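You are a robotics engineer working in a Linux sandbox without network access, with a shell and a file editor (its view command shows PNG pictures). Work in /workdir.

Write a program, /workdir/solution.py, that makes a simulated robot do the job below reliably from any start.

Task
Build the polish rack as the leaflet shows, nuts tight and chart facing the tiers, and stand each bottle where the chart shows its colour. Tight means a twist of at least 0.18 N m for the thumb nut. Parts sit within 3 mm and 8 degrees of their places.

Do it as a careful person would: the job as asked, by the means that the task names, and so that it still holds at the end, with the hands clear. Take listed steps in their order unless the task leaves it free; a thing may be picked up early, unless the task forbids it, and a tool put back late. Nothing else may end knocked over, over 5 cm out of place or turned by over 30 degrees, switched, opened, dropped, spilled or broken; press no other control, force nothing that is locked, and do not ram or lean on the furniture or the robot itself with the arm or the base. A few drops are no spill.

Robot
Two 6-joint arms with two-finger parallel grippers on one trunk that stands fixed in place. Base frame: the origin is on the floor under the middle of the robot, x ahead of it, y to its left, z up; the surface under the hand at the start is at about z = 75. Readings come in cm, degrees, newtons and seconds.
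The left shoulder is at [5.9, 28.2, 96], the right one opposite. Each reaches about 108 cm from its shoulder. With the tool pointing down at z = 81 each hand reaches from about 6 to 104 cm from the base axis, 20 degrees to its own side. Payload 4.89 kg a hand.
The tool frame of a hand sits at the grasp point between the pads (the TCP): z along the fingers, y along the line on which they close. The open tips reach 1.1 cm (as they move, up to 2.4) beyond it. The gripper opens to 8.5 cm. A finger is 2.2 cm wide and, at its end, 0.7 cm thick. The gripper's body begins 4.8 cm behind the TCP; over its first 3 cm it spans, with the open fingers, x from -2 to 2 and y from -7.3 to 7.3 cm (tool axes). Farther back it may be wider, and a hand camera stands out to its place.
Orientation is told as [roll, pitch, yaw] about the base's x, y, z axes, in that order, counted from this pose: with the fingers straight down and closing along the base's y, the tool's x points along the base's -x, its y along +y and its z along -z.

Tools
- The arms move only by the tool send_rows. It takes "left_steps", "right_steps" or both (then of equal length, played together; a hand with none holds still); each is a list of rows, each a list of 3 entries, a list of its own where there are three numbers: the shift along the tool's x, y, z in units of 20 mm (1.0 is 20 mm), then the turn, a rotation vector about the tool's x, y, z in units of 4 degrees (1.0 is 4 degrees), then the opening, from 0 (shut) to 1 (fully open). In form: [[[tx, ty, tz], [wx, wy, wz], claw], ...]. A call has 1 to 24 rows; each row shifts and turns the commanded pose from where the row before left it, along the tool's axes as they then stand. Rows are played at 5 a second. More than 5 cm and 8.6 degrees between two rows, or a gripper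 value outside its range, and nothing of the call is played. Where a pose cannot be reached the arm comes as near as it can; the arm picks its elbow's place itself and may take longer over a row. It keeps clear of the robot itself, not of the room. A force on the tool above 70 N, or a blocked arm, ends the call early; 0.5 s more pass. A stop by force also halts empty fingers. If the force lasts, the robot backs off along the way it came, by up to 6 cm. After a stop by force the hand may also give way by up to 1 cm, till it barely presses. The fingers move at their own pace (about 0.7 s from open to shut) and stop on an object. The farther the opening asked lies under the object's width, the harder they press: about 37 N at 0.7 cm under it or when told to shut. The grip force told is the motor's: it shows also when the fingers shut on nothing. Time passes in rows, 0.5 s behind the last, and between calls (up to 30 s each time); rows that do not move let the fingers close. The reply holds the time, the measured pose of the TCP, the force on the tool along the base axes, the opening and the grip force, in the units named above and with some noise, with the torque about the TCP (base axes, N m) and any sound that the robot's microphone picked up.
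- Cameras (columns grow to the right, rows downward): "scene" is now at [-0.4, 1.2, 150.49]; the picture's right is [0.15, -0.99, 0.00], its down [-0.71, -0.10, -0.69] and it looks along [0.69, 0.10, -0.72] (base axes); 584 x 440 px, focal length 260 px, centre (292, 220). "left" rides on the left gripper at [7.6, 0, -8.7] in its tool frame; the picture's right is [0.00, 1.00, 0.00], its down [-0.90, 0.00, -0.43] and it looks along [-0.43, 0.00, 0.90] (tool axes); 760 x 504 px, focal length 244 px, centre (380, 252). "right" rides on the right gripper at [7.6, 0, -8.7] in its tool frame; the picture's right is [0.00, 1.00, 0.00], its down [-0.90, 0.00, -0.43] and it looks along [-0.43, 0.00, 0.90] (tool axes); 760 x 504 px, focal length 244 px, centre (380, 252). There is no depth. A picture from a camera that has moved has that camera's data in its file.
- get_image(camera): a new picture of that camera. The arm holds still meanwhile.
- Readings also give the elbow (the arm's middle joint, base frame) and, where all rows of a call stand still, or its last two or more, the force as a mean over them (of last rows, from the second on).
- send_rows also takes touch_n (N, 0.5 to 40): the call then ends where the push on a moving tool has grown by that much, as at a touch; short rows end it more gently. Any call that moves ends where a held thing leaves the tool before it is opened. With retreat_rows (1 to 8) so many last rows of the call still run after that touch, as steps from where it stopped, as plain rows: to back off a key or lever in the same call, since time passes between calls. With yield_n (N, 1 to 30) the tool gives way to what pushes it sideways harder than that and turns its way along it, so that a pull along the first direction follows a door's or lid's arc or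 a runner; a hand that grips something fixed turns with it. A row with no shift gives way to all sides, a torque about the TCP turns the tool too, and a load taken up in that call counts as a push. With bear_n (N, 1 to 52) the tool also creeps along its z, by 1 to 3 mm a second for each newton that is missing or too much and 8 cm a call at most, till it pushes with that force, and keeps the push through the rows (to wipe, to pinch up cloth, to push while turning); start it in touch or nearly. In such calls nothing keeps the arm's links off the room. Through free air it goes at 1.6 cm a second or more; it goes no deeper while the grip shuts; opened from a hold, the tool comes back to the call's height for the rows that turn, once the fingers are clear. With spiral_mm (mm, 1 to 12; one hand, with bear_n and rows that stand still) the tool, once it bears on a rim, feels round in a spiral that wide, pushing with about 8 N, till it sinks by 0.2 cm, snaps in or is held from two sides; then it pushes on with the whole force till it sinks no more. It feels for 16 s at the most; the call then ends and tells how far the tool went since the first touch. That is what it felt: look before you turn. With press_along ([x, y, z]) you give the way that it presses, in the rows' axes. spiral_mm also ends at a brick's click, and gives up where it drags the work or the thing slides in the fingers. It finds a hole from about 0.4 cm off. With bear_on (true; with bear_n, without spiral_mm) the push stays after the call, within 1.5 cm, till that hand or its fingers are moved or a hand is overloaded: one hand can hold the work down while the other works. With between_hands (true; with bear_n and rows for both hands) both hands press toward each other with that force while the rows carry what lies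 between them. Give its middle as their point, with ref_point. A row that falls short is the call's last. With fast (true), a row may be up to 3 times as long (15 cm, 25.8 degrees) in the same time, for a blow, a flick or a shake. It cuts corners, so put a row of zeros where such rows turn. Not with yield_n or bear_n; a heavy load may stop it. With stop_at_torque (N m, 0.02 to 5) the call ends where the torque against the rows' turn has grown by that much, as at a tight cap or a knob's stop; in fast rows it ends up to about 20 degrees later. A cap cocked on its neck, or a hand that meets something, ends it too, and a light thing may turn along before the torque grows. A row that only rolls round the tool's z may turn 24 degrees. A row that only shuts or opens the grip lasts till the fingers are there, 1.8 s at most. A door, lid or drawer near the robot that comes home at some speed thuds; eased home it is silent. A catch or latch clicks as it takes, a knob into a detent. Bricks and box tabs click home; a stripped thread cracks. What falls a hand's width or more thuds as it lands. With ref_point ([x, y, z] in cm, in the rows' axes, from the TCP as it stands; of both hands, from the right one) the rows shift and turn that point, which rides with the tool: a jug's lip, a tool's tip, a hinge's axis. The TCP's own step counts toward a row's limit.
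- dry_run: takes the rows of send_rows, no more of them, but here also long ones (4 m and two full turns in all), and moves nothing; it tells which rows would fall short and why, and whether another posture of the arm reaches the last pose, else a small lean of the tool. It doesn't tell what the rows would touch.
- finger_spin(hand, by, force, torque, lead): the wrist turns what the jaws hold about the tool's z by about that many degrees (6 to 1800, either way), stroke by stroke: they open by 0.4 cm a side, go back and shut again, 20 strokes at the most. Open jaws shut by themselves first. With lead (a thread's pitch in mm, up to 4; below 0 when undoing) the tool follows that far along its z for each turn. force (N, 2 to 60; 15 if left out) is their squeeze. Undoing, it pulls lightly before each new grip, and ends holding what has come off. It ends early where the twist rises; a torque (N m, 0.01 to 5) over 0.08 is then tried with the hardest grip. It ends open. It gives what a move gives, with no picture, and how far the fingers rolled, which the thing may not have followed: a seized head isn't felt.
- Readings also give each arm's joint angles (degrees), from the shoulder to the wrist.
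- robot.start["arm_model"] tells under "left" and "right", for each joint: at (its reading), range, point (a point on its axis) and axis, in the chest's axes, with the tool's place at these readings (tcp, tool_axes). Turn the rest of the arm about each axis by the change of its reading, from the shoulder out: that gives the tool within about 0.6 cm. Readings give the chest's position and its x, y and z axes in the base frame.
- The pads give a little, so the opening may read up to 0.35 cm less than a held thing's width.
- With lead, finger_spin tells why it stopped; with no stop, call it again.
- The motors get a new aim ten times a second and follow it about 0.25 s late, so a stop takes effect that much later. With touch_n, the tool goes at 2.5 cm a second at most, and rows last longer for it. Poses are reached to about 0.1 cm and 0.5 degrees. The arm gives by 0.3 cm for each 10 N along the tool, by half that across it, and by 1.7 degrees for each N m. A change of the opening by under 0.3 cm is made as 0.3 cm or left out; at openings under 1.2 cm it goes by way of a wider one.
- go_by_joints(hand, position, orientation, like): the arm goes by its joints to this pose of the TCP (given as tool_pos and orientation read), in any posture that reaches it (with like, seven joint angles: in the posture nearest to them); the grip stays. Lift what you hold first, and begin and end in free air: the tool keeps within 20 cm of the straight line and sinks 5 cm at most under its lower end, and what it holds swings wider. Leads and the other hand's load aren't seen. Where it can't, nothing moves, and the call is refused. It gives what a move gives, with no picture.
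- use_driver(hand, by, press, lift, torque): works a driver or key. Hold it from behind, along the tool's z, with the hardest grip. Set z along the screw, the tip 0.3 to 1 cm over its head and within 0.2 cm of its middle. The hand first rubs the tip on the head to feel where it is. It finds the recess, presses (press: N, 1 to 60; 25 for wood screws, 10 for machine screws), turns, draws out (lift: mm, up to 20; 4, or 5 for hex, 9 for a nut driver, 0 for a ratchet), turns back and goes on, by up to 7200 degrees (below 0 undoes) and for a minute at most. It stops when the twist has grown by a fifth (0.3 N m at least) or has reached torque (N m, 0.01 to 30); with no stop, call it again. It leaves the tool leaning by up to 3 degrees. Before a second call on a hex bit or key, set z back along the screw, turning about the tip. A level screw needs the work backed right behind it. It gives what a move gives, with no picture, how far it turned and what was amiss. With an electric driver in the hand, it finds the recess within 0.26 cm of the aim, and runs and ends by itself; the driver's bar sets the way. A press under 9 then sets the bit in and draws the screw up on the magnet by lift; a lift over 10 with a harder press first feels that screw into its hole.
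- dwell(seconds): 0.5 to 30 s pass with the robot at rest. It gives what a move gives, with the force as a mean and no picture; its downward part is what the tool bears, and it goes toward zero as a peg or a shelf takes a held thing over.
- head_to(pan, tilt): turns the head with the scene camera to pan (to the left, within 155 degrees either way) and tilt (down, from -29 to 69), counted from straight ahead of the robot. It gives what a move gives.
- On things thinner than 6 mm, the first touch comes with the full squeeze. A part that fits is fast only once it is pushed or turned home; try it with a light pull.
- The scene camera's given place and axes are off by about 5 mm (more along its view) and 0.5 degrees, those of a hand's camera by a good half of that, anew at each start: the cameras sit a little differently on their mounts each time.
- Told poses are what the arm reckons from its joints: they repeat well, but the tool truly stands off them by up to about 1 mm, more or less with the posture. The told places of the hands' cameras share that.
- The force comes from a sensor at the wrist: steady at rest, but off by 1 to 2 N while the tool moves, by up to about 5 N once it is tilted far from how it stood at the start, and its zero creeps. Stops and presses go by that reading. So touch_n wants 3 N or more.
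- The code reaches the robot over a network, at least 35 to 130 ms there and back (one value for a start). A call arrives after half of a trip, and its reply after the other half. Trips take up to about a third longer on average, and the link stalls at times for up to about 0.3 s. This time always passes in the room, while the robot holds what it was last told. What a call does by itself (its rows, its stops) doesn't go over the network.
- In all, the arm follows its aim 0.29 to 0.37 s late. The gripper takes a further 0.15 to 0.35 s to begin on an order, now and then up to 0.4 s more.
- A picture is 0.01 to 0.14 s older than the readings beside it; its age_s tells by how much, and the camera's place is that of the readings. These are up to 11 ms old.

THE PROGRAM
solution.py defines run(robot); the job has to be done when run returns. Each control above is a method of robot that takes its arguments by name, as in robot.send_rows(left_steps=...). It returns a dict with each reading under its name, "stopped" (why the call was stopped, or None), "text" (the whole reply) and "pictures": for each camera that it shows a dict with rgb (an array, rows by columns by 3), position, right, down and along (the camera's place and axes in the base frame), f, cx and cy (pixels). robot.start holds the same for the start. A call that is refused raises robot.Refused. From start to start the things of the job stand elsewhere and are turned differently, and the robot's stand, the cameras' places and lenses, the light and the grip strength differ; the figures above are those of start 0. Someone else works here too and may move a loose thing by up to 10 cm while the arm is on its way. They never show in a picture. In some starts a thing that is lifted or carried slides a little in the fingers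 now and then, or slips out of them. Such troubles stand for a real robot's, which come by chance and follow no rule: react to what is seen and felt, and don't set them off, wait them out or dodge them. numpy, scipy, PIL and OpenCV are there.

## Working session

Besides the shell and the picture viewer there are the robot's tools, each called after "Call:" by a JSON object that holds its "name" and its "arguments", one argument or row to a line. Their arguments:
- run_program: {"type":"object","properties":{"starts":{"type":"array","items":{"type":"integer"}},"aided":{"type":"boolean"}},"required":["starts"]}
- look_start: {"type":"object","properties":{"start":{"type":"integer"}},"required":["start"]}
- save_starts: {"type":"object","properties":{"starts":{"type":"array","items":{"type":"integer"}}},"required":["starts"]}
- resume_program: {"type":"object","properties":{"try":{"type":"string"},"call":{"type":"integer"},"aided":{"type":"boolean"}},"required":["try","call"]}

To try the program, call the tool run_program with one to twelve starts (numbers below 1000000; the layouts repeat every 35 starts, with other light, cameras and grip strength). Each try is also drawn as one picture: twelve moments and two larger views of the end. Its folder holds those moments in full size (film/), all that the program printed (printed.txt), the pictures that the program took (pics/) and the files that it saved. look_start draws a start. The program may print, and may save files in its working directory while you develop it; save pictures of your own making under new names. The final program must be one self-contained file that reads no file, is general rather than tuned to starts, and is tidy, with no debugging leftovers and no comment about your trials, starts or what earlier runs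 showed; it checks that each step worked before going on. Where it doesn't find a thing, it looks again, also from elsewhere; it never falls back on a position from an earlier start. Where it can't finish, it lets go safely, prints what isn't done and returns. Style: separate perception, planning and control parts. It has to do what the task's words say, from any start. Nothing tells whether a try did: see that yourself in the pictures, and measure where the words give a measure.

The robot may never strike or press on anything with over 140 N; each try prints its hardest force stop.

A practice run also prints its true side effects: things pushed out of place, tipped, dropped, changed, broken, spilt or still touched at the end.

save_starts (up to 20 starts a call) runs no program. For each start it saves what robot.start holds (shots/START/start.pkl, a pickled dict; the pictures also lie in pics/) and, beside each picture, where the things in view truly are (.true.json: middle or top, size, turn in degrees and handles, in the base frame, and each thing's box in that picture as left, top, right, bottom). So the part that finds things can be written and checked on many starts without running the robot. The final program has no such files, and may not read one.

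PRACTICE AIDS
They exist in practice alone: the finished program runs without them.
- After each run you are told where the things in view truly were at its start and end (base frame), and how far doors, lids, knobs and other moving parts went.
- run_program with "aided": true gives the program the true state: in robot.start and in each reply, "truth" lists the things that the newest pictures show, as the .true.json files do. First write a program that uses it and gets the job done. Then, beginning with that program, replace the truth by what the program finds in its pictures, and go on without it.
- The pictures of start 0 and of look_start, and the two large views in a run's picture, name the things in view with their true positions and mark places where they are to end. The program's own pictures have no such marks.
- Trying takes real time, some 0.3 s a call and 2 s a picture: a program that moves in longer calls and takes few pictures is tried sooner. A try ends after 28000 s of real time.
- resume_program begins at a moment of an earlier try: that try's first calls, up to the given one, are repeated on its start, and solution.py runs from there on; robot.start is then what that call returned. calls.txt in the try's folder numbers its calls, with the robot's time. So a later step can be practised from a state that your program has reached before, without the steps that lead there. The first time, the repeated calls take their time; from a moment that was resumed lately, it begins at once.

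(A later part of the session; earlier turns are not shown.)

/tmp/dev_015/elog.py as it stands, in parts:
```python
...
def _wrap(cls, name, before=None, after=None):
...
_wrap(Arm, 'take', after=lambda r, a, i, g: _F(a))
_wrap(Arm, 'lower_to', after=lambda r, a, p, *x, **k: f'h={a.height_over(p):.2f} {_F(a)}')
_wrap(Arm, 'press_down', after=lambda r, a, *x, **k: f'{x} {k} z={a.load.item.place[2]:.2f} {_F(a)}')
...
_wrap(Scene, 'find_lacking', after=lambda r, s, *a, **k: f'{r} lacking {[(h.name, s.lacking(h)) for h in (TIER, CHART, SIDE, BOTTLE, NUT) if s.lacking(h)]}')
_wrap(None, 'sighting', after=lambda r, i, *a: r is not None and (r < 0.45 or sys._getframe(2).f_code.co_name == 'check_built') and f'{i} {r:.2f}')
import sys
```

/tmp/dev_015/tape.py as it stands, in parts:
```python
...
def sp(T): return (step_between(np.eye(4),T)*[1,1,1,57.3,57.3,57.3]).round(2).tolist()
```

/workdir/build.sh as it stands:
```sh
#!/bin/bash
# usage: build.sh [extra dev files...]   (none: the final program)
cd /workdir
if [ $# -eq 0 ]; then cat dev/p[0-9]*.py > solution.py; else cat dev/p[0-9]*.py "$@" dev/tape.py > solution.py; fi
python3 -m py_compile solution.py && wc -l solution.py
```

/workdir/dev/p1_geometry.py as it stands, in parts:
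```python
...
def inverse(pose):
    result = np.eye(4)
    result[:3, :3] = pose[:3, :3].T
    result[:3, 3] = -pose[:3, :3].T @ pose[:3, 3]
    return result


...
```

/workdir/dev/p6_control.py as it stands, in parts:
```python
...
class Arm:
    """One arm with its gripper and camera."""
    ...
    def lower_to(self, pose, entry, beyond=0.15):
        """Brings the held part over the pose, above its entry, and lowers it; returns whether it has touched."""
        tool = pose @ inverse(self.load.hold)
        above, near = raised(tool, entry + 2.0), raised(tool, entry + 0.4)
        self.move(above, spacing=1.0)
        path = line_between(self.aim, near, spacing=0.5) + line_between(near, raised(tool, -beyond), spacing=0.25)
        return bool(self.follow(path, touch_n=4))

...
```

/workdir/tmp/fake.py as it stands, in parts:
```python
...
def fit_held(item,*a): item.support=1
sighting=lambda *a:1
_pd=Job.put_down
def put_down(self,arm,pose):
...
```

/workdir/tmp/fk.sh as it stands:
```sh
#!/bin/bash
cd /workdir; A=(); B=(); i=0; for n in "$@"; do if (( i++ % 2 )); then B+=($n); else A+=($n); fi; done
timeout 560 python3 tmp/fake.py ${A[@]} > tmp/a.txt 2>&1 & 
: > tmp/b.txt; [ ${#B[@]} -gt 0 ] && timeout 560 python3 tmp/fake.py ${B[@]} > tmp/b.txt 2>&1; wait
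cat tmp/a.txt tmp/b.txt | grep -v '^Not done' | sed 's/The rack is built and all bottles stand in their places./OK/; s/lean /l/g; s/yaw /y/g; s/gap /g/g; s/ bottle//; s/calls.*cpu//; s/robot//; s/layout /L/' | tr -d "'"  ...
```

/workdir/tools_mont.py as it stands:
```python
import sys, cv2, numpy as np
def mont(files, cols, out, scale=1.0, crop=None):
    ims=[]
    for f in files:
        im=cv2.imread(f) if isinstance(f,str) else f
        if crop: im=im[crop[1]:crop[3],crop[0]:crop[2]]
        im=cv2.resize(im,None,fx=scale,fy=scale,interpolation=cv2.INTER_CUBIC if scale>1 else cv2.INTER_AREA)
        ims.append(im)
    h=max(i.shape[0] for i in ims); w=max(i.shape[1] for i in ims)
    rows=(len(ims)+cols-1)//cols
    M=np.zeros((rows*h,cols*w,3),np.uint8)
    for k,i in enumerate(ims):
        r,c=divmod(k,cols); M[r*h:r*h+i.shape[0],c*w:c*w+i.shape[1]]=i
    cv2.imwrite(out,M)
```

```bash
cd /workdir && sed -n 1,330p dev/p4_find.py
```

```text
# =============================================================================
# Perception: finding the parts
# =============================================================================

class Area:
    """A grid of places on the table; rows run along x and columns along y."""

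    def __init__(self, centre, half_x, half_y, step=0.25):
        self.centre, self.half, self.step = np.array(centre[:2], float), np.array([half_x, half_y], float), step
        self.xs, self.ys = (middle + step * np.arange(-int(half / step), int(half / step) + 1)
                            for middle, half in zip(self.centre, self.half))

    def points(self, z):
        return np.stack(np.broadcast_arrays(self.xs[:, None], self.ys[None, :], z), axis=-1).astype(np.float32)

    def grown(self, margin):
        return Area(self.centre, *(self.half + margin), self.step)


def material_shares(views, points, groups):
    """For each group of materials, the share of the views that show one of them at each point."""
    member = np.array([[name in group for group in groups] for name in MATERIALS], np.float32)
    total, weight = 0.0, 0.5
    for view in views:
        pixels, depth = view.project(points)
        shown = (view.sample(pixels, view.open, cv2.INTER_NEAREST) > 0) & (depth > 3)
        nearness = shown * np.minimum(1600 / ((points - view.eye) ** 2).sum(axis=-1), 1).astype(np.float32)
        total = total + member[view.sample(pixels, view.materials, cv2.INTER_NEAREST)] * nearness[..., None]
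        weight = weight + nearness
    return np.moveaxis(total / weight[..., None], -1, 0)


def edge_field(views, area, z):
    """How strongly the views agree on an edge at each place of a level plane.

    The layers are the brightness slope (2), the direction of level edges as a
    double angle (2), and the evidence of an upright edge (1).
    """
    points = area.points(z)
    total, weight = np.zeros((*points.shape[:2], 5), np.float32), np.full(points.shape[:2], 0.5, np.float32)
    for view in views:
        pixels, depth = view.project(points)
        flat = cv2.GaussianBlur(view.sample(pixels, view.log_rgb), None, 0.8)
        along_x, along_y = (cv2.Sobel(flat, -1, *order, scale=1 / 8) for order in ((0, 1), (1, 0)))
        xx, yy, xy = ((first * second).mean(axis=2) for first, second in
                      ((along_x, along_x), (along_y, along_y), (along_x, along_y)))
        energy = xx + yy + 0.02 ** 2
        cosine, sine = (xx - yy) / energy, 2 * xy / energy
        offset = points - view.eye.astype(np.float32)
        squared = (offset ** 2).sum(axis=2)
        upright = -((offset[..., 0] ** 2 - offset[..., 1] ** 2) * cosine + 2 * offset[..., 0] * offset[..., 1] * sine)
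        layers = [along_x.mean(axis=2) / np.sqrt(energy), along_y.mean(axis=2) / np.sqrt(energy), cosine, sine,
                  upright / (squared - 0.97 * offset[..., 2] ** 2)]
        shown = cv2.erode(view.sample(pixels, view.open, cv2.INTER_NEAREST), np.ones((5, 5))) * (depth > 3)
        sharpness = shown * np.minimum(view.focal * np.abs(offset[..., 2]) / squared / 5, 1) ** 2
        total += np.stack(layers, axis=-1) * sharpness[..., None]
        weight += sharpness
    return cv2.GaussianBlur(total / weight[..., None], None, 1.0)


def edge_template(shape, rest):
    """The edges of a resting part that show from above: places, normals in the plane, and their kind."""
    item, eye = Item(shape, rest), 1000 * Z + 0.1 * X
    own_eye = transform(inverse(rest), eye)
    edges = np.concatenate([shape.edges, *(lathe_outline(*lathe, own_eye) for lathe in shape.lathes)])
    points, vectors = transform(rest, edges[:, 0]), edges[:, 1:6] @ rest[:3, :3].T
    upright = np.abs(vectors[:, 0, 2]) > 0.95
    on_top = (vectors[:, 2, 2] > 0.9) | (vectors[:, 4, 2] > 0.9) | ~vectors[:, 2].any(axis=1)
    level = (np.abs(vectors[:, 0, 2]) < 0.2) & on_top & ~hidden_by(item, eye, points + 0.1 * Z, -0.03)
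    upright &= np.abs(points[:, 2] % 1.5 - 0.75) < 0.2
    points[upright, 2] = points[upright, 2] // 1.5 * 1.5 + 0.75
    normals = unit(np.cross(Z, vectors[:, 0]))
    normals *= np.where((normals * vectors[:, 1]).sum(axis=1) < 0, -1, 1)[:, None]
    signed = (edges[:, 6, 0] > 0) & (vectors[:, 2, 2] > 0.9)
    keep = level | upright
    return points[keep], normals[keep], signed[keep], upright[keep]


def likely_poses(shape, rest, views, area, count, yaws):
    """The places and turns of a resting part at which most of its edges meet edges in the views."""
    points, normals, signed, upright = edge_template(shape, rest)
    reach = int(np.linalg.norm(points[:, :2], axis=1).max() / area.step) + 2
    wide = area.grown(reach * area.step + 1e-6)
    levels = np.round(points[:, 2] / 0.3) * 0.3
    fields = {z: [np.ascontiguousarray(layer) for layer in np.moveaxis(edge_field(views, wide, z), -1, 0)]
              for z in set(levels)}
    inside = transform(rest, shape.core)
    inside[:, 2] = inside[:, 2].round(1)
    fills = {z: material_shares(views, wide.points(z), [shape.materials])[0] for z in set(inside[:, 2])}
    rows, columns = len(area.xs), len(area.ys)
    best, best_yaw = np.full((rows, columns), -1e9, np.float32), np.zeros((rows, columns))
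    for yaw in yaws:
        cells = np.round(transform(turn(Z, yaw), points)[:, :2] / area.step).astype(int) + reach
        angles = np.arctan2(normals[:, 1], normals[:, 0]) + np.radians(yaw)
        factors = np.column_stack([signed * np.cos(angles), signed * np.sin(angles),
                                   ~signed * np.cos(2 * angles), ~signed * np.sin(2 * angles), np.zeros(len(angles))])
        factors[upright] = 0, 0, 0, 0, 2
        score = np.zeros((rows, columns), np.float32)
        for (row, column), z, weights in zip(cells, levels, factors):
            for layer in np.flatnonzero(np.abs(weights) > 0.1):
                cv2.scaleAdd(fields[z][layer][row:row + rows, column:column + columns], weights[layer], score, score)
        cells = np.round(transform(turn(Z, yaw), inside)[:, :2] / area.step).astype(int) + reach
        fill = sum(fills[z][row:row + rows, column:column + columns] for (row, column), z in zip(cells, inside[:, 2]))
        score *= (fill / len(inside)) ** 2
        best_yaw[score > best] = yaw
        best = np.maximum(best, score)
    peaks = np.argwhere(best == ndimage.maximum_filter(best, size=int(2.5 / area.step)))
    peaks = sorted(peaks, key=lambda peak: -best[tuple(peak)])[:count]
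    return [(best[row, column] / len(points), level_pose((area.xs[row], area.ys[column], 0), best_yaw[row, column]) @ rest)
            for row, column in peaks]


def balance_colours(views, area):
    """Sets each camera's tone of the table to the commonest tone that its views show in the area."""
    points = area.points(TABLE_Z)[::4, ::4].reshape(-1, 3)
    for mount in {view.mount for view in views}:
        tones = tone_of(np.concatenate([view.sample(view.project(points)[0], view.log_rgb)[view.shows(points)]
                                        for view in views if view.mount is mount]))
        mount.table_tone = np.median(tones, axis=0)
        for width in (0.12, 0.08, 0.05, 0.04, 0.03, 0.03, 0.03):
            weights = np.exp(-0.5 * (((tones - mount.table_tone) * TONE_WEIGHTS / width) ** 2).sum(axis=1))
            mount.table_tone = np.average(tones, axis=0, weights=weights)


@functools.cache
def bottle_probes():
    """Points inside a bottle and points around it, about its middle, with their weights."""
    def shell(gap):
        return np.concatenate([ring_points(np.interp(z, *np.transpose(BODY_PROFILE + CAP_PROFILE)) + gap, z, 6)
                               for z in (0.5, 1.7, 2.9, 4.6, 5.6, 6.7)])
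    inner = shell(-0.45)
    outer = np.concatenate([shell(0.8), ring_points(0.7, -0.9, 4), ring_points(0.5, BOTTLE_HEIGHT + 0.9, 4)])
    weights = np.r_[np.full(len(inner), 1 / len(inner)), np.full(len(outer), -1 / len(outer))]
    return np.concatenate([inner, outer]) - Z * BOTTLE_HEIGHT / 2, weights


def bottle_in_votes(votes, corner, step, seed):
    """The bottle pose near the seed that holds most of a colour's votes, and how well it does so."""
    probes, weights = bottle_probes()
    turns = [np.eye(4)] + [turn(heading(yaw), tilt) for tilt in (35, 55, 75, 92) for yaw in range(0, 360, 20)]
    poses = np.array([shift(*(seed + offset)) @ turned
                      for offset in itertools.product((-1.2, 0, 1.2), repeat=3) for turned in turns])
    for size in (0.6, 0.6, 0.4, 0.3, 0.2, 0.2, 0.1, 0.1):
        cells = (poses[:, :3, :3] @ probes.T + poses[:, :3, 3:] - corner[:, None]) / step
        scores = ndimage.map_coordinates(votes, cells.swapaxes(0, 1), order=1) @ weights
        best = poses[scores.argmax()]
        poses = np.array([best @ pose_from_step(size * np.array([*change, 0]) * (1, 1, 1, 0.3, 0.3, 0))
                          for change in itertools.product((-1, 0, 1), repeat=5)])
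    return scores.max(), best @ shift(z=-BOTTLE_HEIGHT / 2)


def likely_bottles(colours, views, area):
    """For each colour, the bottle poses that fit its patches in the views best."""
    step = 0.6
    coarse = Area(area.centre, *area.half, step)
    points = np.stack([coarse.points(z) for z in TABLE_Z + step * np.arange(0.5, 32)], axis=2)
    for shares in material_shares(views, points, [[colour] for colour in colours]):
        votes = shares ** 2
        blobs = ndimage.gaussian_filter(votes, 1.5, mode="constant") - ndimage.uniform_filter(votes, (11, 11, 3))
        peaks = np.argwhere((blobs == ndimage.maximum_filter(blobs, size=7)) & (blobs > 0.04))
        peaks = sorted(peaks, key=lambda peak: -blobs[tuple(peak)])[:8]
        found = [bottle_in_votes(votes, points[0, 0, 0], step, points[tuple(peak)]) for peak in peaks]
        yield sorted(found, key=lambda entry: -entry[0])[:4]


def nearest_views(item, views, count=5):
    core = transform(item.pose, item.shape.core)
    showing = [view for view in views if view.shows(core).mean() > 0.4]
    return sorted(showing, key=lambda view: np.linalg.norm(view.eye - item.middle))[:count]


def material_match(item, views, blockers):
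    """The share of the item's core that shows its material; None where too little of it is in view."""
    core = transform(item.pose, item.shape.core)
    wanted = [MATERIALS.index(name) for name in item.materials]
    matches = []
    for view in views:
        seen = view.shows(core)
        for other in blockers:
            if other is not item and other.shape not in FIXTURES:
                seen &= ~hidden_by(other, view.eye, core, 0.1)
        matches.extend(np.isin(view.sample(view.project(core[seen])[0], view.materials, cv2.INTER_NEAREST), wanted))
    return float(np.mean(matches)) if len(matches) >= len(core) / 2 else None


def lowest_z(item):
    return item.points[:, 2].min()


def upright_frame(item):
    """The frame, in the item's axes, that has the directions of the base frame."""
    return inverse(item.pose) @ shift(*item.middle)


def resting_heights(item, known):
    """The heights of the surfaces on which the item could be resting."""
    heights = [TABLE_Z, TRAY_Z] + [HOLDER_Z - TONGUE_DEPTH] * (item.shape is SIDE)
    return heights + [other.place[2] for other in known if other.shape is BASE and gap_to(other, item.points) < 0.8]


def refine(item, views, blockers):
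    """Fits a roughly placed item; it is taken to lie flat on a surface unless the views say otherwise."""
    views, blockers = nearest_views(item, views), [other for other in blockers if other is not item]
    free = Item(item.shape, item.pose)
    if item.shape is not BOTTLE:
        fit([free], views, [freedom_about(upright_frame(item), LEVEL)], (8, 6, 4, 3), blockers)
    fit([free], views, [FREE], (6, 4, 3, 3, 2, 2), blockers)
    item.pose, item.support = free.pose, free.support
    axes = free.pose[:3, :3].T
    if item.shape is BOTTLE:
        axes = np.array([axes[2], unit(Z - axes[2] * axes[2, 2])])
    up = max([*axes, *-axes], key=lambda direction: direction[2])
    lean = angle_between(up, Z)
    if lean > {NUT: 20, BOTTLE: 14}.get(item.shape, 10):
        return
    level = Item(item.shape, shift(*free.middle) @ turn(np.cross(up, Z), lean) @ shift(*-free.middle) @ free.pose)
    rises = [z - lowest_z(level) for z in resting_heights(level, blockers) if abs(z - lowest_z(level)) < 1.3]
    trials = [(Item(item.shape, raised(level.pose, rise)), FLAT, 0.1 - 0.05 * abs(rise)) for rise in rises]
    if all(abs(rise) > 0.5 for rise in rises):
        trials.append((level, LEVEL, 0.04))
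    for trial, stiffness, favour in trials:
        fit([trial], views, [freedom_about(upright_frame(trial), stiffness)], FINE, blockers)
    rating, best = max(((trial.support + favour, trial) for trial, _, favour in trials), key=lambda entry: entry[0])
    if rating > free.support:
        item.pose, item.support = best.pose, best.support


def overlaps(item, others):
    solid = [other for other in others if other is not item and other.shape not in (HOLDER, LEAFLET)]
    return clearance(transform(item.pose, item.shape.core), solid) < 0


def credit(item, views, known):
    """How sure it is, from 0 to 1, that the item is where it has been fitted."""
    if item.support < 0.45 or lowest_z(item) < TABLE_Z - 0.7 or overlaps(item, known):
        return 0.0
    if lowest_z(item) > TRAY_Z + 1.2 and clearance(item.points, [other for other in known if other is not item]) > 0.8:
        return 0.0
    return item.support * (material_match(item, nearest_views(item, views), known) or 0.0)


def sighting(item, view, known, leeway=0.5):
    """How well, from 0 to 1, one view shows the item just where it is thought to be; None if it is out of view."""
    match = material_match(item, [view], known)
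    if match is None or len(visible_edges(view, item, known)[0]) < 20:
        return None
    trial = Item(item.shape, item.pose)
    fit([trial], [view], [freedom(0.1, 0.1, 0.1, 1, 1, 1)], FINE, [other for other in known if other is not item])
    return trial.support * match * (np.linalg.norm(trial.middle - item.middle) < leeway)


HALF_TURN, FULL_TURN = np.arange(0, 180, 3), np.arange(0, 360, 4)
RESTS = {
    BASE: [(shift(z=TABLE_Z + BASE_HEIGHT), HALF_TURN)],
    SIDE: [(shift(z=HOLDER_Z), FULL_TURN)],
    TIER: [(shift(z=z), HALF_TURN) for z in (TRAY_Z, TABLE_Z)],
    CHART: [(shift(z=z), HALF_TURN) for z in (TRAY_Z, TABLE_Z)],
    NUT: [(shift(z=z), [0]) for z in (TRAY_Z, TABLE_Z)],
}
END_OVER_END = shift(z=BOTTLE_HEIGHT - 1) @ turn(X, 180)
LEAST_CREDIT = 0.25


def find_parts(shape, rests, count, views, area, known):
    """Up to so many parts of a shape in the area, other than the known ones."""
    guesses = [guess for rest, yaws in rests for guess in likely_poses(shape, rest, views, area, count + 5, yaws)]
    guesses = [(score, Item(shape, pose)) for score, pose in sorted(guesses, key=lambda guess: -guess[0])]
    guesses = [(score, item) for score, item in guesses if score > 0 and not overlaps(item, known)][:2 * count + 3]
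    for _, item in guesses:
        refine(item, views, known)
        if shape is CHART:
            face_print(item, views, known)
    found = []
    for _ in range(count):
        rated = [(score, credit(item, views, [*known, *found]), item) for score, item in guesses if item not in found]
        rated = [(np.sqrt(score) * sureness, item) for score, sureness, item in rated if sureness >= LEAST_CREDIT]
        if rated:
            found.append(max(rated, key=lambda entry: entry[0])[1])
    return found


def find_bottles(colours, views, area, known):
    """The bottles of these colours that stand, lean or lie in the area."""
    rivals = [[Item(BOTTLE, pose, colour) for _, pose in poses]
              for colour, poses in zip(colours, likely_bottles(colours, views, area))]
    found = []
    for candidates in filter(None, rivals):
        others = [*known, *(rival[0] for rival in rivals if rival and rival is not candidates)]
        candidates += [Item(BOTTLE, candidates[0].pose @ END_OVER_END, candidates[0].colour)]
        for item in candidates:
            item.pose = raised(item.pose, max(0, TABLE_Z - lowest_z(item)))
            refine(item, views, others)
        credits = [credit(item, views, others) for item in candidates]
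        candidates.insert(0, candidates[int(np.argmax(credits))])
        if max(credits) >= LEAST_CREDIT:
            found.append(candidates[0])
    return found


def warmth_map(views, area):
    """How much warmer in tone than the table most views show each place at the height of the trays."""
    points, layers = area.points(TRAY_Z), []
    for view in views:
        tones = tone_of(view.sample(view.project(points)[0], view.log_rgb)) - view.mount.table_tone
        hidden = ~view.shows(points) | (np.linalg.norm(points - view.eye, axis=-1) > 55)
        layers.append(np.ma.array(tones[..., 0] - tones[..., 1], mask=hidden))
    return np.ma.median(np.ma.array(layers), axis=0).filled(np.nan)


def find_tray(load, views):
    """The tray under those of the items that stand at its height; None if there is none."""
    marks = [item.middle for item in load if abs(lowest_z(item) - TRAY_Z) < 0.3]
    if not marks:
        return None
    area, reach, leeway = Area(np.mean(marks, axis=0), 30, 30, step=0.3), 62, 38
    warmth = warmth_map(views, area)
    evidence = np.select([np.abs(warmth) < 0.04, (warmth > 0.08) & (warmth < 0.3), np.isfinite(warmth)], [-2, 1, 0.7])
    evidence = cv2.medianBlur(evidence.astype(np.float32), 5)
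    for mark in marks:
        evidence[tuple(((mark[:2] - (area.xs[0], area.ys[0])) / area.step).astype(int).clip(0, len(area.xs) - 1))] = 600
    first = len(area.xs) // 2 - leeway
    best_score, best = 3000 + 600 * len(marks), None
    for yaw in range(0, 180, 2):
        corners = transform(turn(Z, yaw), rectangle(*TRAY_HALF, 0))[:, 1::-1] / area.step + reach
        outline = cv2.fillConvexPoly(np.zeros((2 * reach + 1,) * 2, np.float32), corners.round().astype(np.int32), 1)
        scores = cv2.filter2D(evidence, -1, outline)[first:-first, first:-first]
        if scores.max() > best_score:
            row, column = np.add(np.unravel_index(scores.argmax(), scores.shape), first)
            best_score, best = scores.max(), Item(TRAY, level_pose((area.xs[row], area.ys[column], TRAY_Z), yaw))
    return best
```

```bash
cd /workdir && sed -n 330,600p dev/p4_find.py
```

```text
    return best


def holders_of(sides):
    """The holders in which these sides stand."""
    return [Item(HOLDER, side.pose) for side in sides if abs(side.place[2] - HOLDER_Z) < 0.3 and tilt_of(side.pose) < 8]


def dot_votes(chart, views, blockers):
    """For each dot of the chart (rows from the bottom, columns from the left), how many pixels show each paint."""
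    votes = np.zeros((len(DOT_HEIGHTS), len(DOT_YS), len(MATERIALS)))
    for view in views:
        if (unit(view.eye - chart.middle) @ chart.pose[:3, 0]) > -0.3:
            continue
        for (row, z), (column, y) in itertools.product(enumerate(DOT_HEIGHTS), enumerate(DOT_YS)):
            points = transform(chart.pose, (-PANEL_HALF[0], y, z) + ring_points(0.35, 0, 8)[:, ::-1])
            seen = view.shows(points)
            for other in blockers:
                if other is not chart:
                    seen &= ~hidden_by(other, view.eye, points, 0.2)
            np.add.at(votes[row, column], view.sample(view.project(points[seen])[0], view.materials, cv2.INTER_NEAREST), 1)
    return votes[..., :len(PAINTS)]


def face_print(chart, views, blockers):
    """Turns the chart's pose round if its print shows on the other face."""
    turned = Item(CHART, chart.pose @ turn(Z, 180))
    if dot_votes(turned, views, blockers).sum() > dot_votes(chart, views, blockers).sum():
        chart.pose = turned.pose
        refine(chart, views, blockers)


def read_chart(chart, views, blockers):
    """The chart's colours in rows from the bottom and columns from the left; None unless all are plain to see."""
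    votes = dot_votes(chart, views, blockers).reshape(len(PAINTS), -1)
    dots, paints = linear_sum_assignment(votes, maximize=True)
    if (votes[dots, paints] < np.maximum(6, 0.5 * votes.sum(axis=1))).any():
        return None
    return np.array(list(PAINTS))[paints].reshape(len(DOT_HEIGHTS), -1).tolist()


def textured_points(views):
    """Places of picture features that are found in two views."""
    sift = cv2.SIFT_create(3000, contrastThreshold=0.02)
    features = [(view, *sift.detectAndCompute(view.rgb.mean(axis=2).astype(np.uint8), view.open)) for view in views]
    points = [np.zeros((0, 3))]
    for (first, spots, looks), (second, other_spots, other_looks) in itertools.combinations(features, 2):
        if min(len(spots), len(other_spots)) < 2:
            continue
        pairs = [best for best, next_best in cv2.BFMatcher().knnMatch(looks, other_looks, k=2)
                 if best.distance < 0.85 * next_best.distance]
        rays = first.rays(np.reshape([spots[pair.queryIdx].pt for pair in pairs], (-1, 2)))
        other_rays = second.rays(np.reshape([other_spots[pair.trainIdx].pt for pair in pairs], (-1, 2)))
        normals, baseline = np.cross(rays, other_rays), second.eye - first.eye
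        spread = (normals ** 2).sum(axis=1) + 1e-9
        ranges = (np.cross(baseline, other_rays) * normals).sum(axis=1) / spread
        meet = (np.abs(unit(normals) @ baseline) < 0.4) & (spread > 0.03) & (ranges > 5) & (ranges < 70)
        points.append(first.eye + ranges[meet, None] * rays[meet])
    return np.concatenate(points)


def find_leaflet(views):
    """The leaflet as the leaning plane that holds most picture features; None if there is no such plane."""
    points = textured_points(views)
    points = points[(points[:, 2] > TABLE_Z + 2) & (points[:, 2] < TABLE_Z + 35)]
    if len(points) < 40:
        return None
    groups = []
    for yaw, lean in itertools.product(range(-60, 61, 3), range(15, 46, 3)):
        depths = points @ (turn(Z, yaw) @ turn(Y, lean))[:3, 0]
        near = np.abs(depths[:, None] - depths[None, ::5]) < 0.6
        groups.append(near[:, near.sum(axis=0).argmax()])
    points = points[max(groups, key=np.sum)]
    if len(points) < 40:
        return None
    middle = points.mean(axis=0)
    normal = np.linalg.svd(points - middle, full_matrices=False)[2][2]
    pose = pose_along(middle, Z - normal * normal[2], normal * np.sign(normal[0]))
    across = np.percentile(transform(inverse(pose), points)[:, 1], (3, 97)).mean()
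    return Item(LEAFLET, pose @ shift(0, across, (TABLE_Z - middle[2]) / pose[2, 2]))


def calibrate(mount, views, base, parts):
    """Finds how a camera sits on its mount, from its views of the base, which lies on the table, and of other parts."""
    views = [view for view in views if view.mount is mount]
    flat = level_pose((*base.place[:2], TABLE_Z + BASE_HEIGHT), yaw_of(base.pose))
    sightings = []
    for view in nearest_views(base, views, len(views)):
        seen = Item(BASE, flat)
        fit([seen], [view], [FLAT], (12, *COARSE_TO_FINE))
        if seen.support > 0.7:
            sightings.append((view, view.project(transform(seen.pose, BASE.core))[0]))

    def base_pose(steps):
        return flat @ level_pose((steps[6], steps[7], 0), steps[8])

    def misses(steps):
        mount.error = pose_from_step(steps[:6])
        core = transform(base_pose(steps), BASE.core)
        return np.concatenate([np.sqrt(MOUNT_FREEDOM) @ steps[:6] / 4, steps[6:] / 4,
                               *((view.project(core)[0] - pixels).ravel() for view, pixels in sightings)])

    steps = least_squares(misses, np.zeros(9), loss="soft_l1").x
    mount.error = pose_from_step(steps[:6])
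    marks = [Item(BASE, base_pose(steps)), *(Item(part.shape, part.pose) for part in parts)]
    fit(marks, views, [FLAT] + [freedom(1, 1, 1, 2, 2, 3)] * len(parts), (5, *FINE), mount=mount)


def cap_contrast(pose, view):
    """How plainly the end of a bottle's cap shows as an even disc."""
    height, radius = CAP_PROFILE[-1]
    middle = view.project(transform(pose, height * Z))[0]
    spokes = view.project(transform(pose, ring_points(radius, height, 40)))[0] - middle
    inside, outside = (middle + spokes + offset * unit(spokes) for offset in (-1.8, 1.8))
    shown = view.sample([inside, outside], view.open, cv2.INTER_NEAREST).all(axis=0)
    contrast = np.linalg.norm(view.sample(outside, view.log_rgb) - view.sample(inside, view.log_rgb), axis=1)
    disc = tone_of(view.sample(middle + 0.7 * spokes, view.log_rgb)) * (1, 1, 0.7)
    unevenness = np.linalg.norm(disc - np.median(disc, axis=0), axis=1).mean()
    return np.sqrt(contrast[shown].clip(max=1)).sum() / max(shown.sum(), 16) - unevenness


def cap_sag(pose, view):
    """How far a held bottle, seen from above its cap, has sunk from the pose."""
    sags = np.arange(-0.25, 2.8, 0.05)
    slight = sags < 0.27
    best = np.argmax([cap_contrast(raised(pose, -sag), view) for sag in sags] + 0.12 * slight)
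    return 0.0 if slight[best] else sags[best]


def fit_held(item, view, known):
    """Fits a part that lies between the pads; it may have slid along them or swung about their closing line."""
    end_on = item.shape is BOTTLE and angle_between(item.pose[:3, 2], -view.tool[:3, 2]) < 30
    start = raised(item.pose, -cap_sag(item.pose, view)) if end_on else item.pose
    pads = inverse(start) @ view.tool @ shift(z=1.2)
    others = [other for other in known if other is not item]
    play, proof = (0.02, 0.18) if item.shape is BOTTLE else (0.1, 0.06)
    best = firm = Item(item.shape, start)
    fit([firm], [view], [freedom_about(pads, freedom(play, play / 2, 0.01, 0.1, 0.1, 0.2))], blockers=others)
    if not end_on:
        slides = itertools.product((0, 0.6, 1.2, 1.8, 2.4), (0, -7, 7, -15, 15)) if firm.support < 0.7 else [(0, 0)]
        for sag, swing in slides:
            trial = Item(item.shape, raised(start @ pads @ turn(Y, swing) @ inverse(pads), -sag))
            fit([trial], [view], [freedom_about(pads, freedom(0.4, 0.05, 0.4, 0.1, 4, 0.2))], blockers=others)
            if trial.support > max(best.support + 0.02 * sag, firm.support + proof):
                best = trial
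    item.pose, item.support = best.pose, best.support


@functools.cache
def rack_shape(parts):
    """One shape for the parts, each given with its place in the base's axes."""
    rack = Shape("rack", ("wood", "brass", "white", "glare"))
    rack.core = np.concatenate([shape.core + place for shape, place in parts])
    for shape, place in parts:
        edges = shape.edges.copy()
        edges[:, 0] += place
        rack.edges = np.concatenate([rack.edges, edges])
        rack.boxes += [(low + place, high + place) for low, high in shape.boxes]
        rack.lathes += [(centre + np.multiply(place, (1, 1, 0)), profile + (place[2], 0)) for centre, profile in shape.lathes]
    return rack


class Scene:
    """What is known of the things on the table."""

    PART_COUNTS = {TIER: 3, CHART: 1, SIDE: 2, NUT: 2}

    def __init__(self):
        self.items = []

    def of_shape(self, shape):
        return [item for item in self.items if item.shape is shape]

    def loose(self, shape, colour=""):
        return [item for item in self.of_shape(shape) if item.seat is None and item.colour == colour]

    def without(self, *left_out):
        return [item for item in self.items if item not in left_out]

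    @property
    def base(self):
        return self.of_shape(BASE)[0]

    @property
    def built(self):
        return [item for item in self.items if item.seat is not None]

    @property
    def frame(self):
        """The built parts that make up the rack's outline."""
        return [item for item in self.built if item.shape not in (NUT, BOTTLE)]

    @property
    def lacking_colours(self):
        return [colour for colour in PAINTS if colour not in [item.colour for item in self.items]]

    def lacking(self, shape):
        return len(self.lacking_colours) if shape is BOTTLE else self.PART_COUNTS[shape] - len(self.of_shape(shape))

    def find_lacking(self, views, area, shapes=(TIER, CHART, SIDE, BOTTLE, NUT)):
        """Looks in the area for what is not known yet; returns whether nothing of these shapes lacks any more."""
        for shape in filter(self.lacking, shapes):
            if shape is BOTTLE:
                self.items += find_bottles(self.lacking_colours, views, area, self.items)
            else:
                self.items += find_parts(shape, RESTS[shape], self.lacking(shape), views, area, self.items)
        return not any(map(self.lacking, shapes))

    def confirm(self, item, views):
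        """Fits the item near where it was; returns whether the views, and above all the last one, show it there."""
        refine(item, views, self.items)
        last = sighting(item, views[-1], self.items)
        return credit(item, views, self.items) >= LEAST_CREDIT and (last is None or last >= LEAST_CREDIT)

    def unseen(self, views, built=False):
        """The parts, loose or built in, that the views ought to show in their places but do not."""
        missed = []
        for item in self.items:
            if item.shape not in (BASE, *FIXTURES) and (item.seat is not None) == built:
                near = [view for view in views if np.linalg.norm(view.eye - item.middle) < 45]
                ratings = [rating for view in near if (rating := sighting(item, view, self.items)) is not None]
                if ratings and max(ratings) < (0.35 if built else 0.2):
                    missed.append(item)
        return missed

    def forget_unseen(self, views):
        self.items = self.without(*self.unseen(views))

    def on_base(self):
        """The loose bottles that lie on the base or reach over it."""
        return [item for item in self.of_shape(BOTTLE) if item.seat is None
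                and (np.abs(transform(inverse(self.base.pose), item.points)[:, :2]) < np.subtract(BASE_HALF, 0.3)).all(axis=1).any()]

    def rack(self):
        return Item(rack_shape(tuple((item.shape, tuple(place_of(item.seat))) for item in self.frame)), self.base.pose)

    def put_rack(self, pose):
        for item in self.built:
            item.pose = pose @ item.seat

    def build_in(self, item, seat):
        item.seat, item.pose = seat, self.base.pose @ seat

    def track_rack(self, views):
        """Fits the rack near where it was; returns whether it is there."""
        rack = self.rack()
        fit([rack], views, [freedom(z=0.1, roll=0.02, pitch=0.02)], blockers=self.without(*self.frame))
        if rack.support > 0.5:
            self.put_rack(rack.pose)
        return rack.support > 0.5

    def find_rack(self, views, area):
        """Looks for the rack anywhere in the area; returns whether it is found."""
        shape, yaws = self.rack().shape, HALF_TURN - 90 + yaw_of(self.base.pose)
        rests = [(shift(z=TABLE_Z + BASE_HEIGHT), yaws if len(self.frame) == 1 else FULL_TURN)]
        for rack in find_parts(shape, rests, 1, views, area, []):
            self.put_rack(rack.pose)
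            return True
        return False
```

```bash
cd /workdir && cat devlib.py | head -30 && python3 - <<'E'
s=open('tmp/fake.py').read()
s=s.replace("sighting=lambda *a:1\n","sighting=lambda *a,**k:1\n_lt=Arm.lower_to\ndef lower_to(self,pose,entry,beyond=0.15): _lt(self,pose,entry,min(beyond,0)); return True\nArm.lower_to=lower_to\n")
open('tmp/fake.py','w').write(s)
E
./build.sh && tmp/fk.sh 1 3 11 22 29 32 2 18 26 31 21 17
```

```text
import glob, json, pickle, sys, os, time
for _f in sorted(glob.glob('/workdir/dev/p[0-9]*.py')): exec(compile(open(_f).read(),_f,'exec'))
import tools_v
from tools_mont import mont
def file_view(f, mount, opening=8.5):
    d=tools_v.load(f)
    cam=pose_from_axes(d['position'],d['right'],d['down'],d['along'])
    v=View(d,mount,None if 'scene' in f else cam@inverse(CAMERA_IN_TOOL),opening); v.file=f
    return v
def overlay(view, items, zoom=2, blockers=(), crop=True, mask=False, pad=15):
    im=np.clip(view.rgb[...,::-1],0,255).astype(np.uint8).copy()
    if mask: im[view.open==0]=im[view.open==0]//2+np.array([0,0,90],np.uint8)
    im=cv2.resize(im,None,fx=zoom,fy=zoom,interpolation=cv2.INTER_CUBIC); al=[]
    for it in items:
        _,P,N,r=visible_edges(view,it,[*items,*blockers])
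        if not len(P): continue
        uv=view.project(P)[0]; o,s=search_edges(view,uv,N,r,2); al.append(uv)
        for p,oo,ss in zip(uv,o,s):
            c=(0,255,0) if ss>2.5 and abs(oo)<1 else (0,0,255)
            cv2.circle(im,tuple(np.round(((p+0.5)*zoom-0.5)*16).astype(int).tolist()),14,c,-1,cv2.LINE_AA,4)
    if crop and al:
        al=np.concatenate(al); lo=np.maximum((al.min(0)-pad)*zoom,0).astype(int); hi=((al.max(0)+pad)*zoom).astype(int)
        im=im[lo[1]:hi[1],lo[0]:hi[0]]
    return im
def show(it):
    e=Rotation.from_matrix(it.pose[:3,:3]).as_euler('xyz',degrees=True)
    return f"{it.shape.name}{' '+it.colour if it.colour else ''} {it.place.round(2).tolist()} {e.round(2).tolist()} s={it.support:.2f}"
def fitto(ims,w=620,h=460):
    return [cv2.resize(i,None,fx=min(w/i.shape[1],h/i.shape[0]),fy=min(w/i.shape[1],h/i.shape[0]),interpolation=cv2.INTER_AREA) for i in ims]
def measure(items, views, maker, params, rounds=10, free=FREE, blockers=()):
2396 solution.py

L1 | r:purple 76>0@57,21 l45 | r:blue 93>90@65,-32 l0 | r:blue 90>0@69,-17 l45 | r:yellow 55>0@64,-12 l45 |OK | 861s 32s
L11 | r:purple 90>90@61,-38 l0 | r:purple 90>0@58,-18 l60 | r:blue 91>90@61,-38 l15 | r:blue 90>0@58,-18 l60 | l:orange 88>0@61,-18 l60 |OK | 871s 32s
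L29 | r:teal 49>0@56,-12 l45 | r:yellow 48>0@57,-12 l45 | r:orange 92>90@58,-13 l0 | r:orange 90>0@57,-12 l60 |OK | 849s 35s
L2 | r:nut 0>0@59,-12 l0 | r:orange 91>0@62,-13 l60 |OK | 793s 31s
L26 | r:orange 92>90@63,-13 l0 | r:orange 90>0@63,-13 l45 |OK | 787s 25s
L21 | teal tilt 53 ASIDE right c=2.3 w=2.8 [y-147 l26 g-0.1, y4 l15 g2.0] 1.9s | teal tilt 53 right c=2.3 w=2.8 [y-147 l26 g-0.1, y-90 l15 g2.0] 1.5s | r:teal 53>90@67,-40 l15 | r:teal 90>0@54,-24 l60 |OK | 798s 39s
L3 | r:orange 78>0@49,16 l45 | tier tilt 0 left c=1.5 w=4.2 [y7 l0 g0.1, y1 l0 g2.0] 0.3s | r:purple 93>90@58,-38 l0 | r:purple 90>0@50,-17 l60 |OK | 836s 31s
L22 | r:nut 0>0@60,-21 l0 | r:purple 89>0@59,-21 l60 | r:orange 91>0@62,-11 l60 |OK | 834s 33s
L32 | l:black 93>0@65,-38 l60 | r:teal 60>0@68,-20 l60 |OK | 804s 33s
L18 | r:orange 90>0@62,-14 l25 |OK | 772s 23s
L31 | l:purple 91>0@61,-34 l60 | r:teal 44>0@61,-20 l45 |OK | 794s 27s
L17 | r:orange 80>0@57,-40 l25 |OK | 789s 22s
```

```bash
cd /workdir && python3 - <<'E'
s=open('dev/elog.py').read()
s=s.replace("after=lambda r, i, *a: r is not None","after=lambda r, i, *a, **k: r is not None")
s=s.replace("_wrap(Arm, 'lower_to', after=lambda r, a, p, *x, **k: f'h=","_wrap(Job, 'check_lift', after=lambda r, j, a: '.')\n_wrap(Job, 'check_neighbours')\n_wrap(Job, 'pick')\n_wrap(Job, 'put_down', before=lambda j, a, p: str(p[:3, 3].round(1)))\n_wrap(None, 'fit_held', before=lambda i, v, k: (setattr(i, 'was', i.pose), None)[1], after=lambda r, i, v, k: sys._getframe(2).f_code.co_name == 'check_lift' and f'{sp(inverse(i.was) @ i.pose)} s={i.support:.2f}')\n_wrap(Arm, 'lower_to', after=lambda r, a, p, *x, **k: f'{r} h=")
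s=s.replace("_wrap(Job, 'check_lift', after=lambda r, j, a: '.')","_wrap(Job, 'check_lift')")
s+="\nimport warnings; warnings.filterwarnings('ignore', 'Gimbal')\n"
open('dev/elog.py','w').write(s)
E
./build.sh dev/elog.py && rm -rf /tmp/dev_016 && cp -r dev /tmp/dev_016
```

```text
2495 solution.py
```

Call:
{"name": "run_program", "arguments": {
  "starts": [102,71,81,63],
  "aided": true
}}

```text
start 102: the program ran to its end; ended at 1007 s after 505 calls; force stops 0; side effects: none; picture: runs/016_start102/film.png
truly, at the start (base frame, cm): slotted rack base middle [69.5, 0.0, 75.8], turned -90.0 degrees; stepped side middle [63.5, 41.6, 84.4], turned -84.0 degrees; stepped side middle [63.9, 37.2, 84.4], turned -84.0 degrees; bottle tier middle [64.5, 31.3, 76.9], turned 5.0 degrees; bottle tier middle [65.3, 24.0, 76.9], turned 6.0 degrees; bottle tier middle [66.0, 16.8, 76.9], turned 7.0 degrees; gel polish bottle middle [68.6, -29.3, 79.5], turned 23.0 degrees; gel polish bottle middle [59.9, -16.5, 79.5], turned -98.0 degrees; gel polish bottle middle [75.2, -23.9, 79.5], turned -61.0 degrees; gel polish bottle middle [57.0, -32.1, 79.5], turned 142.0 degrees; gel polish bottle middle [80.3, -15.7, 77.9], turned -72.0 degrees; gel polish bottle middle [66.5, -22.7, 79.5], turned -98.0 degrees; gel polish bottle middle [56.4, -21.7, 79.5], turned 85.0 degrees; gel polish bottle middle [75.5, -35.2, 79.5], turned -9.0 degrees; gel polish bottle middle [49.3, -27.3, 76.3], turned -90.0 degrees; colour chart middle [66.5, -40.7, 81.1], turned 180.0 degrees
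truly, at the end (base frame, cm): slotted rack base middle [69.6, 0.0, 75.8], turned -90.0 degrees; stepped side middle [69.6, 8.2, 83.6], turned -90.0 degrees; stepped side middle [69.6, -8.3, 83.6], turned -90.0 degrees; bottle tier middle [68.3, 0.0, 82.4], turned 90.0 degrees; bottle tier middle [63.7, 0.0, 79.2], turned 90.0 degrees; bottle tier middle [72.8, 0.0, 85.6], turned -90.0 degrees; gel polish bottle middle [63.6, 4.6, 82.4], turned 32.0 degrees; gel polish bottle middle [63.6, 0.1, 82.4], turned -98.0 degrees; gel polish bottle middle [63.7, -4.5, 82.4], turned -61.0 degrees; gel polish bottle middle [68.3, 4.5, 85.6], turned 142.0 degrees; gel polish bottle middle [68.3, 0.1, 85.6], turned -26.0 degrees; gel polish bottle middle [68.3, -4.5, 85.6], turned -98.0 degrees; gel polish bottle middle [72.8, 4.7, 88.8], turned 85.0 degrees; gel polish bottle middle [72.8, -0.1, 88.8], turned -9.0 degrees; gel polish bottle middle [72.8, -4.6, 88.8], turned 82.0 degrees; colour chart middle [76.5, -0.1, 94.8], turned -90.0 degrees
bottom tier: the tier has slipped out of the fingers
The rack is built and all bottles stand in their places.

start 71: the program ran to its end; ended at 1025 s after 498 calls; force stops 0; side effects: none; picture: runs/016_start71/film.png
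truly, at the start (base frame, cm): slotted rack base middle [58.9, 5.9, 75.8], turned -2.0 degrees; stepped side middle [62.4, 47.0, 84.4], turned -87.0 degrees; stepped side middle [62.6, 42.5, 84.4], turned -87.0 degrees; bottle tier middle [62.9, 36.6, 76.9], turned 2.0 degrees; bottle tier middle [63.2, 29.3, 76.9], turned 3.0 degrees; bottle tier middle [72.7, 18.8, 76.8], turned -177.0 degrees; gel polish bottle middle [60.3, -22.5, 79.5], turned -18.0 degrees; gel polish bottle middle [56.7, -16.5, 79.5], turned -44.0 degrees; gel polish bottle middle [75.3, -29.9, 78.1], turned -42.0 degrees; gel polish bottle middle [54.9, -23.9, 79.5], turned -74.0 degrees; gel polish bottle middle [62.1, -10.9, 79.5], turned -91.0 degrees; gel polish bottle middle [43.9, -23.6, 76.3], turned 68.0 degrees; gel polish bottle middle [67.8, -4.1, 77.2], turned 176.0 degrees; gel polish bottle middle [68.1, -23.9, 79.5], turned -74.0 degrees; gel polish bottle middle [66.7, -17.6, 79.5], turned 60.0 degrees; colour chart middle [61.5, -35.7, 81.1], turned 180.0 degrees
truly, at the end (base frame, cm): slotted rack base middle [58.8, 5.9, 75.8], turned -3.0 degrees; stepped side middle [50.5, 6.3, 83.6], turned -3.0 degrees; stepped side middle [67.1, 5.5, 83.6], turned -3.0 degrees; bottle tier middle [59.0, 9.2, 85.6], turned -3.0 degrees; bottle tier middle [58.8, 4.6, 82.4], turned -3.0 degrees; bottle tier middle [58.6, 0.0, 79.2], turned -3.0 degrees; gel polish bottle middle [54.0, 0.3, 82.4], turned 69.0 degrees; gel polish bottle middle [58.6, 0.0, 82.4], turned 44.0 degrees; gel polish bottle middle [63.2, -0.1, 82.4], turned -75.0 degrees; gel polish bottle middle [54.2, 4.9, 85.6], turned 13.0 degrees; gel polish bottle middle [58.9, 4.7, 85.6], turned -4.0 degrees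; gel polish bottle middle [63.4, 4.4, 85.6], turned -39.0 degrees; gel polish bottle middle [54.4, 9.5, 88.8], turned -149.0 degrees; gel polish bottle middle [59.1, 9.3, 88.8], turned 12.0 degrees; gel polish bottle middle [63.7, 9.0, 88.8], turned 147.0 degrees; colour chart middle [59.2, 12.8, 94.8], turned -3.0 degrees
blue bottle: the left hand did not arrive: it fell short
blue bottle: the blue bottle is not where it was
The rack is built and all bottles stand in their places.

start 81: the program ran to its end; ended at 1104 s after 574 calls; force stops 0; side effects: none; picture: runs/016_start81/film.png
truly, at the start (base frame, cm): slotted rack base middle [62.7, 0.4, 75.8], turned -85.0 degrees; stepped side middle [63.7, 42.8, 84.4], turned -93.0 degrees; stepped side middle [63.5, 38.3, 84.4], turned -93.0 degrees; bottle tier middle [63.2, 32.4, 76.9], turned -4.0 degrees; bottle tier middle [62.9, 25.1, 76.9], turned -3.0 degrees; bottle tier middle [62.6, 17.8, 76.9], turned -2.0 degrees; gel polish bottle middle [61.5, -28.9, 79.5], turned -110.0 degrees; gel polish bottle middle [45.3, -35.9, 76.4], turned 90.0 degrees; gel polish bottle middle [69.7, -23.1, 79.5], turned -140.0 degrees; gel polish bottle middle [56.1, -29.1, 79.5], turned -77.0 degrees; gel polish bottle middle [68.1, -16.5, 79.5], turned -110.0 degrees; gel polish bottle middle [44.4, -20.5, 76.4], turned 71.0 degrees; gel polish bottle middle [44.4, -25.1, 76.4], turned 99.0 degrees; gel polish bottle middle [70.3, -30.6, 79.5], turned 21.0 degrees; gel polish bottle middle [57.9, -17.8, 79.5], turned 35.0 degrees; colour chart middle [61.5, -40.7, 81.1], turned 180.0 degrees
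truly, at the end (base frame, cm): slotted rack base middle [62.7, 0.4, 75.8], turned -85.0 degrees; stepped side middle [62.1, 8.7, 83.6], turned -86.0 degrees; stepped side middle [63.5, -7.8, 83.6], turned -85.0 degrees; bottle tier middle [61.4, 0.4, 82.4], turned -85.0 degrees; bottle tier middle [66.0, 0.7, 85.6], turned -85.0 degrees; bottle tier middle [56.8, 0.0, 79.2], turned -85.0 degrees; gel polish bottle middle [56.4, 4.6, 82.4], turned -105.0 degrees; gel polish bottle middle [56.8, 0.0, 82.4], turned -58.0 degrees; gel polish bottle middle [57.2, -4.6, 82.4], turned -135.0 degrees; gel polish bottle middle [61.1, 4.9, 85.6], turned -73.0 degrees; gel polish bottle middle [61.4, 0.4, 85.6], turned -118.0 degrees; gel polish bottle middle [61.8, -4.2, 85.6], turned -52.0 degrees; gel polish bottle middle [65.7, 5.3, 88.8], turned -44.0 degrees; gel polish bottle middle [66.0, 0.8, 88.8], turned 25.0 degrees; gel polish bottle middle [66.4, -3.9, 88.8], turned 39.0 degrees; colour chart middle [69.6, 1.0, 94.8], turned -85.0 degrees
middle tier: the tier has slipped out of the fingers
purple bottle: the purple bottle has slipped out of the fingers
blue bottle: the blue bottle has slipped out of the fingers
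teal bottle: the teal bottle has slid in the fingers
The rack is built and all bottles stand in their places.

start 63: the program ran to its end; ended at 941 s after 487 calls; force stops 0; side effects: none; picture: runs/016_start63/film.png
truly, at the start (base frame, cm): slotted rack base middle [69.5, 10.0, 75.8], turned -90.0 degrees; stepped side middle [65.5, 51.0, 84.4], turned -90.0 degrees; stepped side middle [65.5, 46.5, 84.4], turned -90.0 degrees; bottle tier middle [65.6, 40.6, 76.9], turned -1.0 degrees; bottle tier middle [65.6, 33.3, 76.9], turned 0.0 degrees; bottle tier middle [65.7, 26.0, 76.9], turned 1.0 degrees; gel polish bottle middle [66.0, -18.8, 79.5], turned -108.0 degrees; gel polish bottle middle [56.9, -4.4, 79.5], turned 140.0 degrees; gel polish bottle middle [76.1, -12.2, 79.5], turned 53.0 degrees; gel polish bottle middle [56.7, -24.6, 79.5], turned -161.0 degrees; gel polish bottle middle [79.5, -5.1, 78.2], turned 94.0 degrees; gel polish bottle middle [65.9, -12.6, 79.5], turned -96.0 degrees; gel polish bottle middle [55.9, -15.8, 79.5], turned 180.0 degrees; gel polish bottle middle [72.6, -18.7, 79.5], turned -72.0 degrees; gel polish bottle middle [67.9, -5.8, 79.5], turned 83.0 degrees; colour chart middle [66.3, -30.6, 81.1], turned -178.0 degrees
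truly, at the end (base frame, cm): slotted rack base middle [69.6, 10.0, 75.8], turned -90.0 degrees; stepped side middle [69.6, 18.3, 83.6], turned -90.0 degrees; stepped side middle [69.5, 1.7, 83.6], turned -90.0 degrees; bottle tier middle [72.9, 10.0, 85.6], turned 90.0 degrees; bottle tier middle [68.2, 10.0, 82.4], turned 90.0 degrees; bottle tier middle [63.6, 10.1, 79.2], turned 90.0 degrees; gel polish bottle middle [63.5, 14.6, 82.4], turned -108.0 degrees; gel polish bottle middle [63.6, 10.1, 82.4], turned 142.0 degrees; gel polish bottle middle [63.6, 5.4, 82.4], turned 52.0 degrees; gel polish bottle middle [68.2, 14.6, 85.6], turned -165.0 degrees; gel polish bottle middle [68.2, 9.9, 85.6], turned 99.0 degrees; gel polish bottle middle [68.3, 5.4, 85.6], turned -97.0 degrees; gel polish bottle middle [72.9, 14.6, 88.8], turned 179.0 degrees; gel polish bottle middle [72.9, 10.0, 88.8], turned -73.0 degrees; gel polish bottle middle [72.8, 5.4, 88.8], turned 83.0 degrees; colour chart middle [76.5, 9.9, 94.8], turned -90.0 degrees
top tier: the tier is not where it was
right nut: the nut is not where it was
The rack is built and all bottles stand in their places.
```

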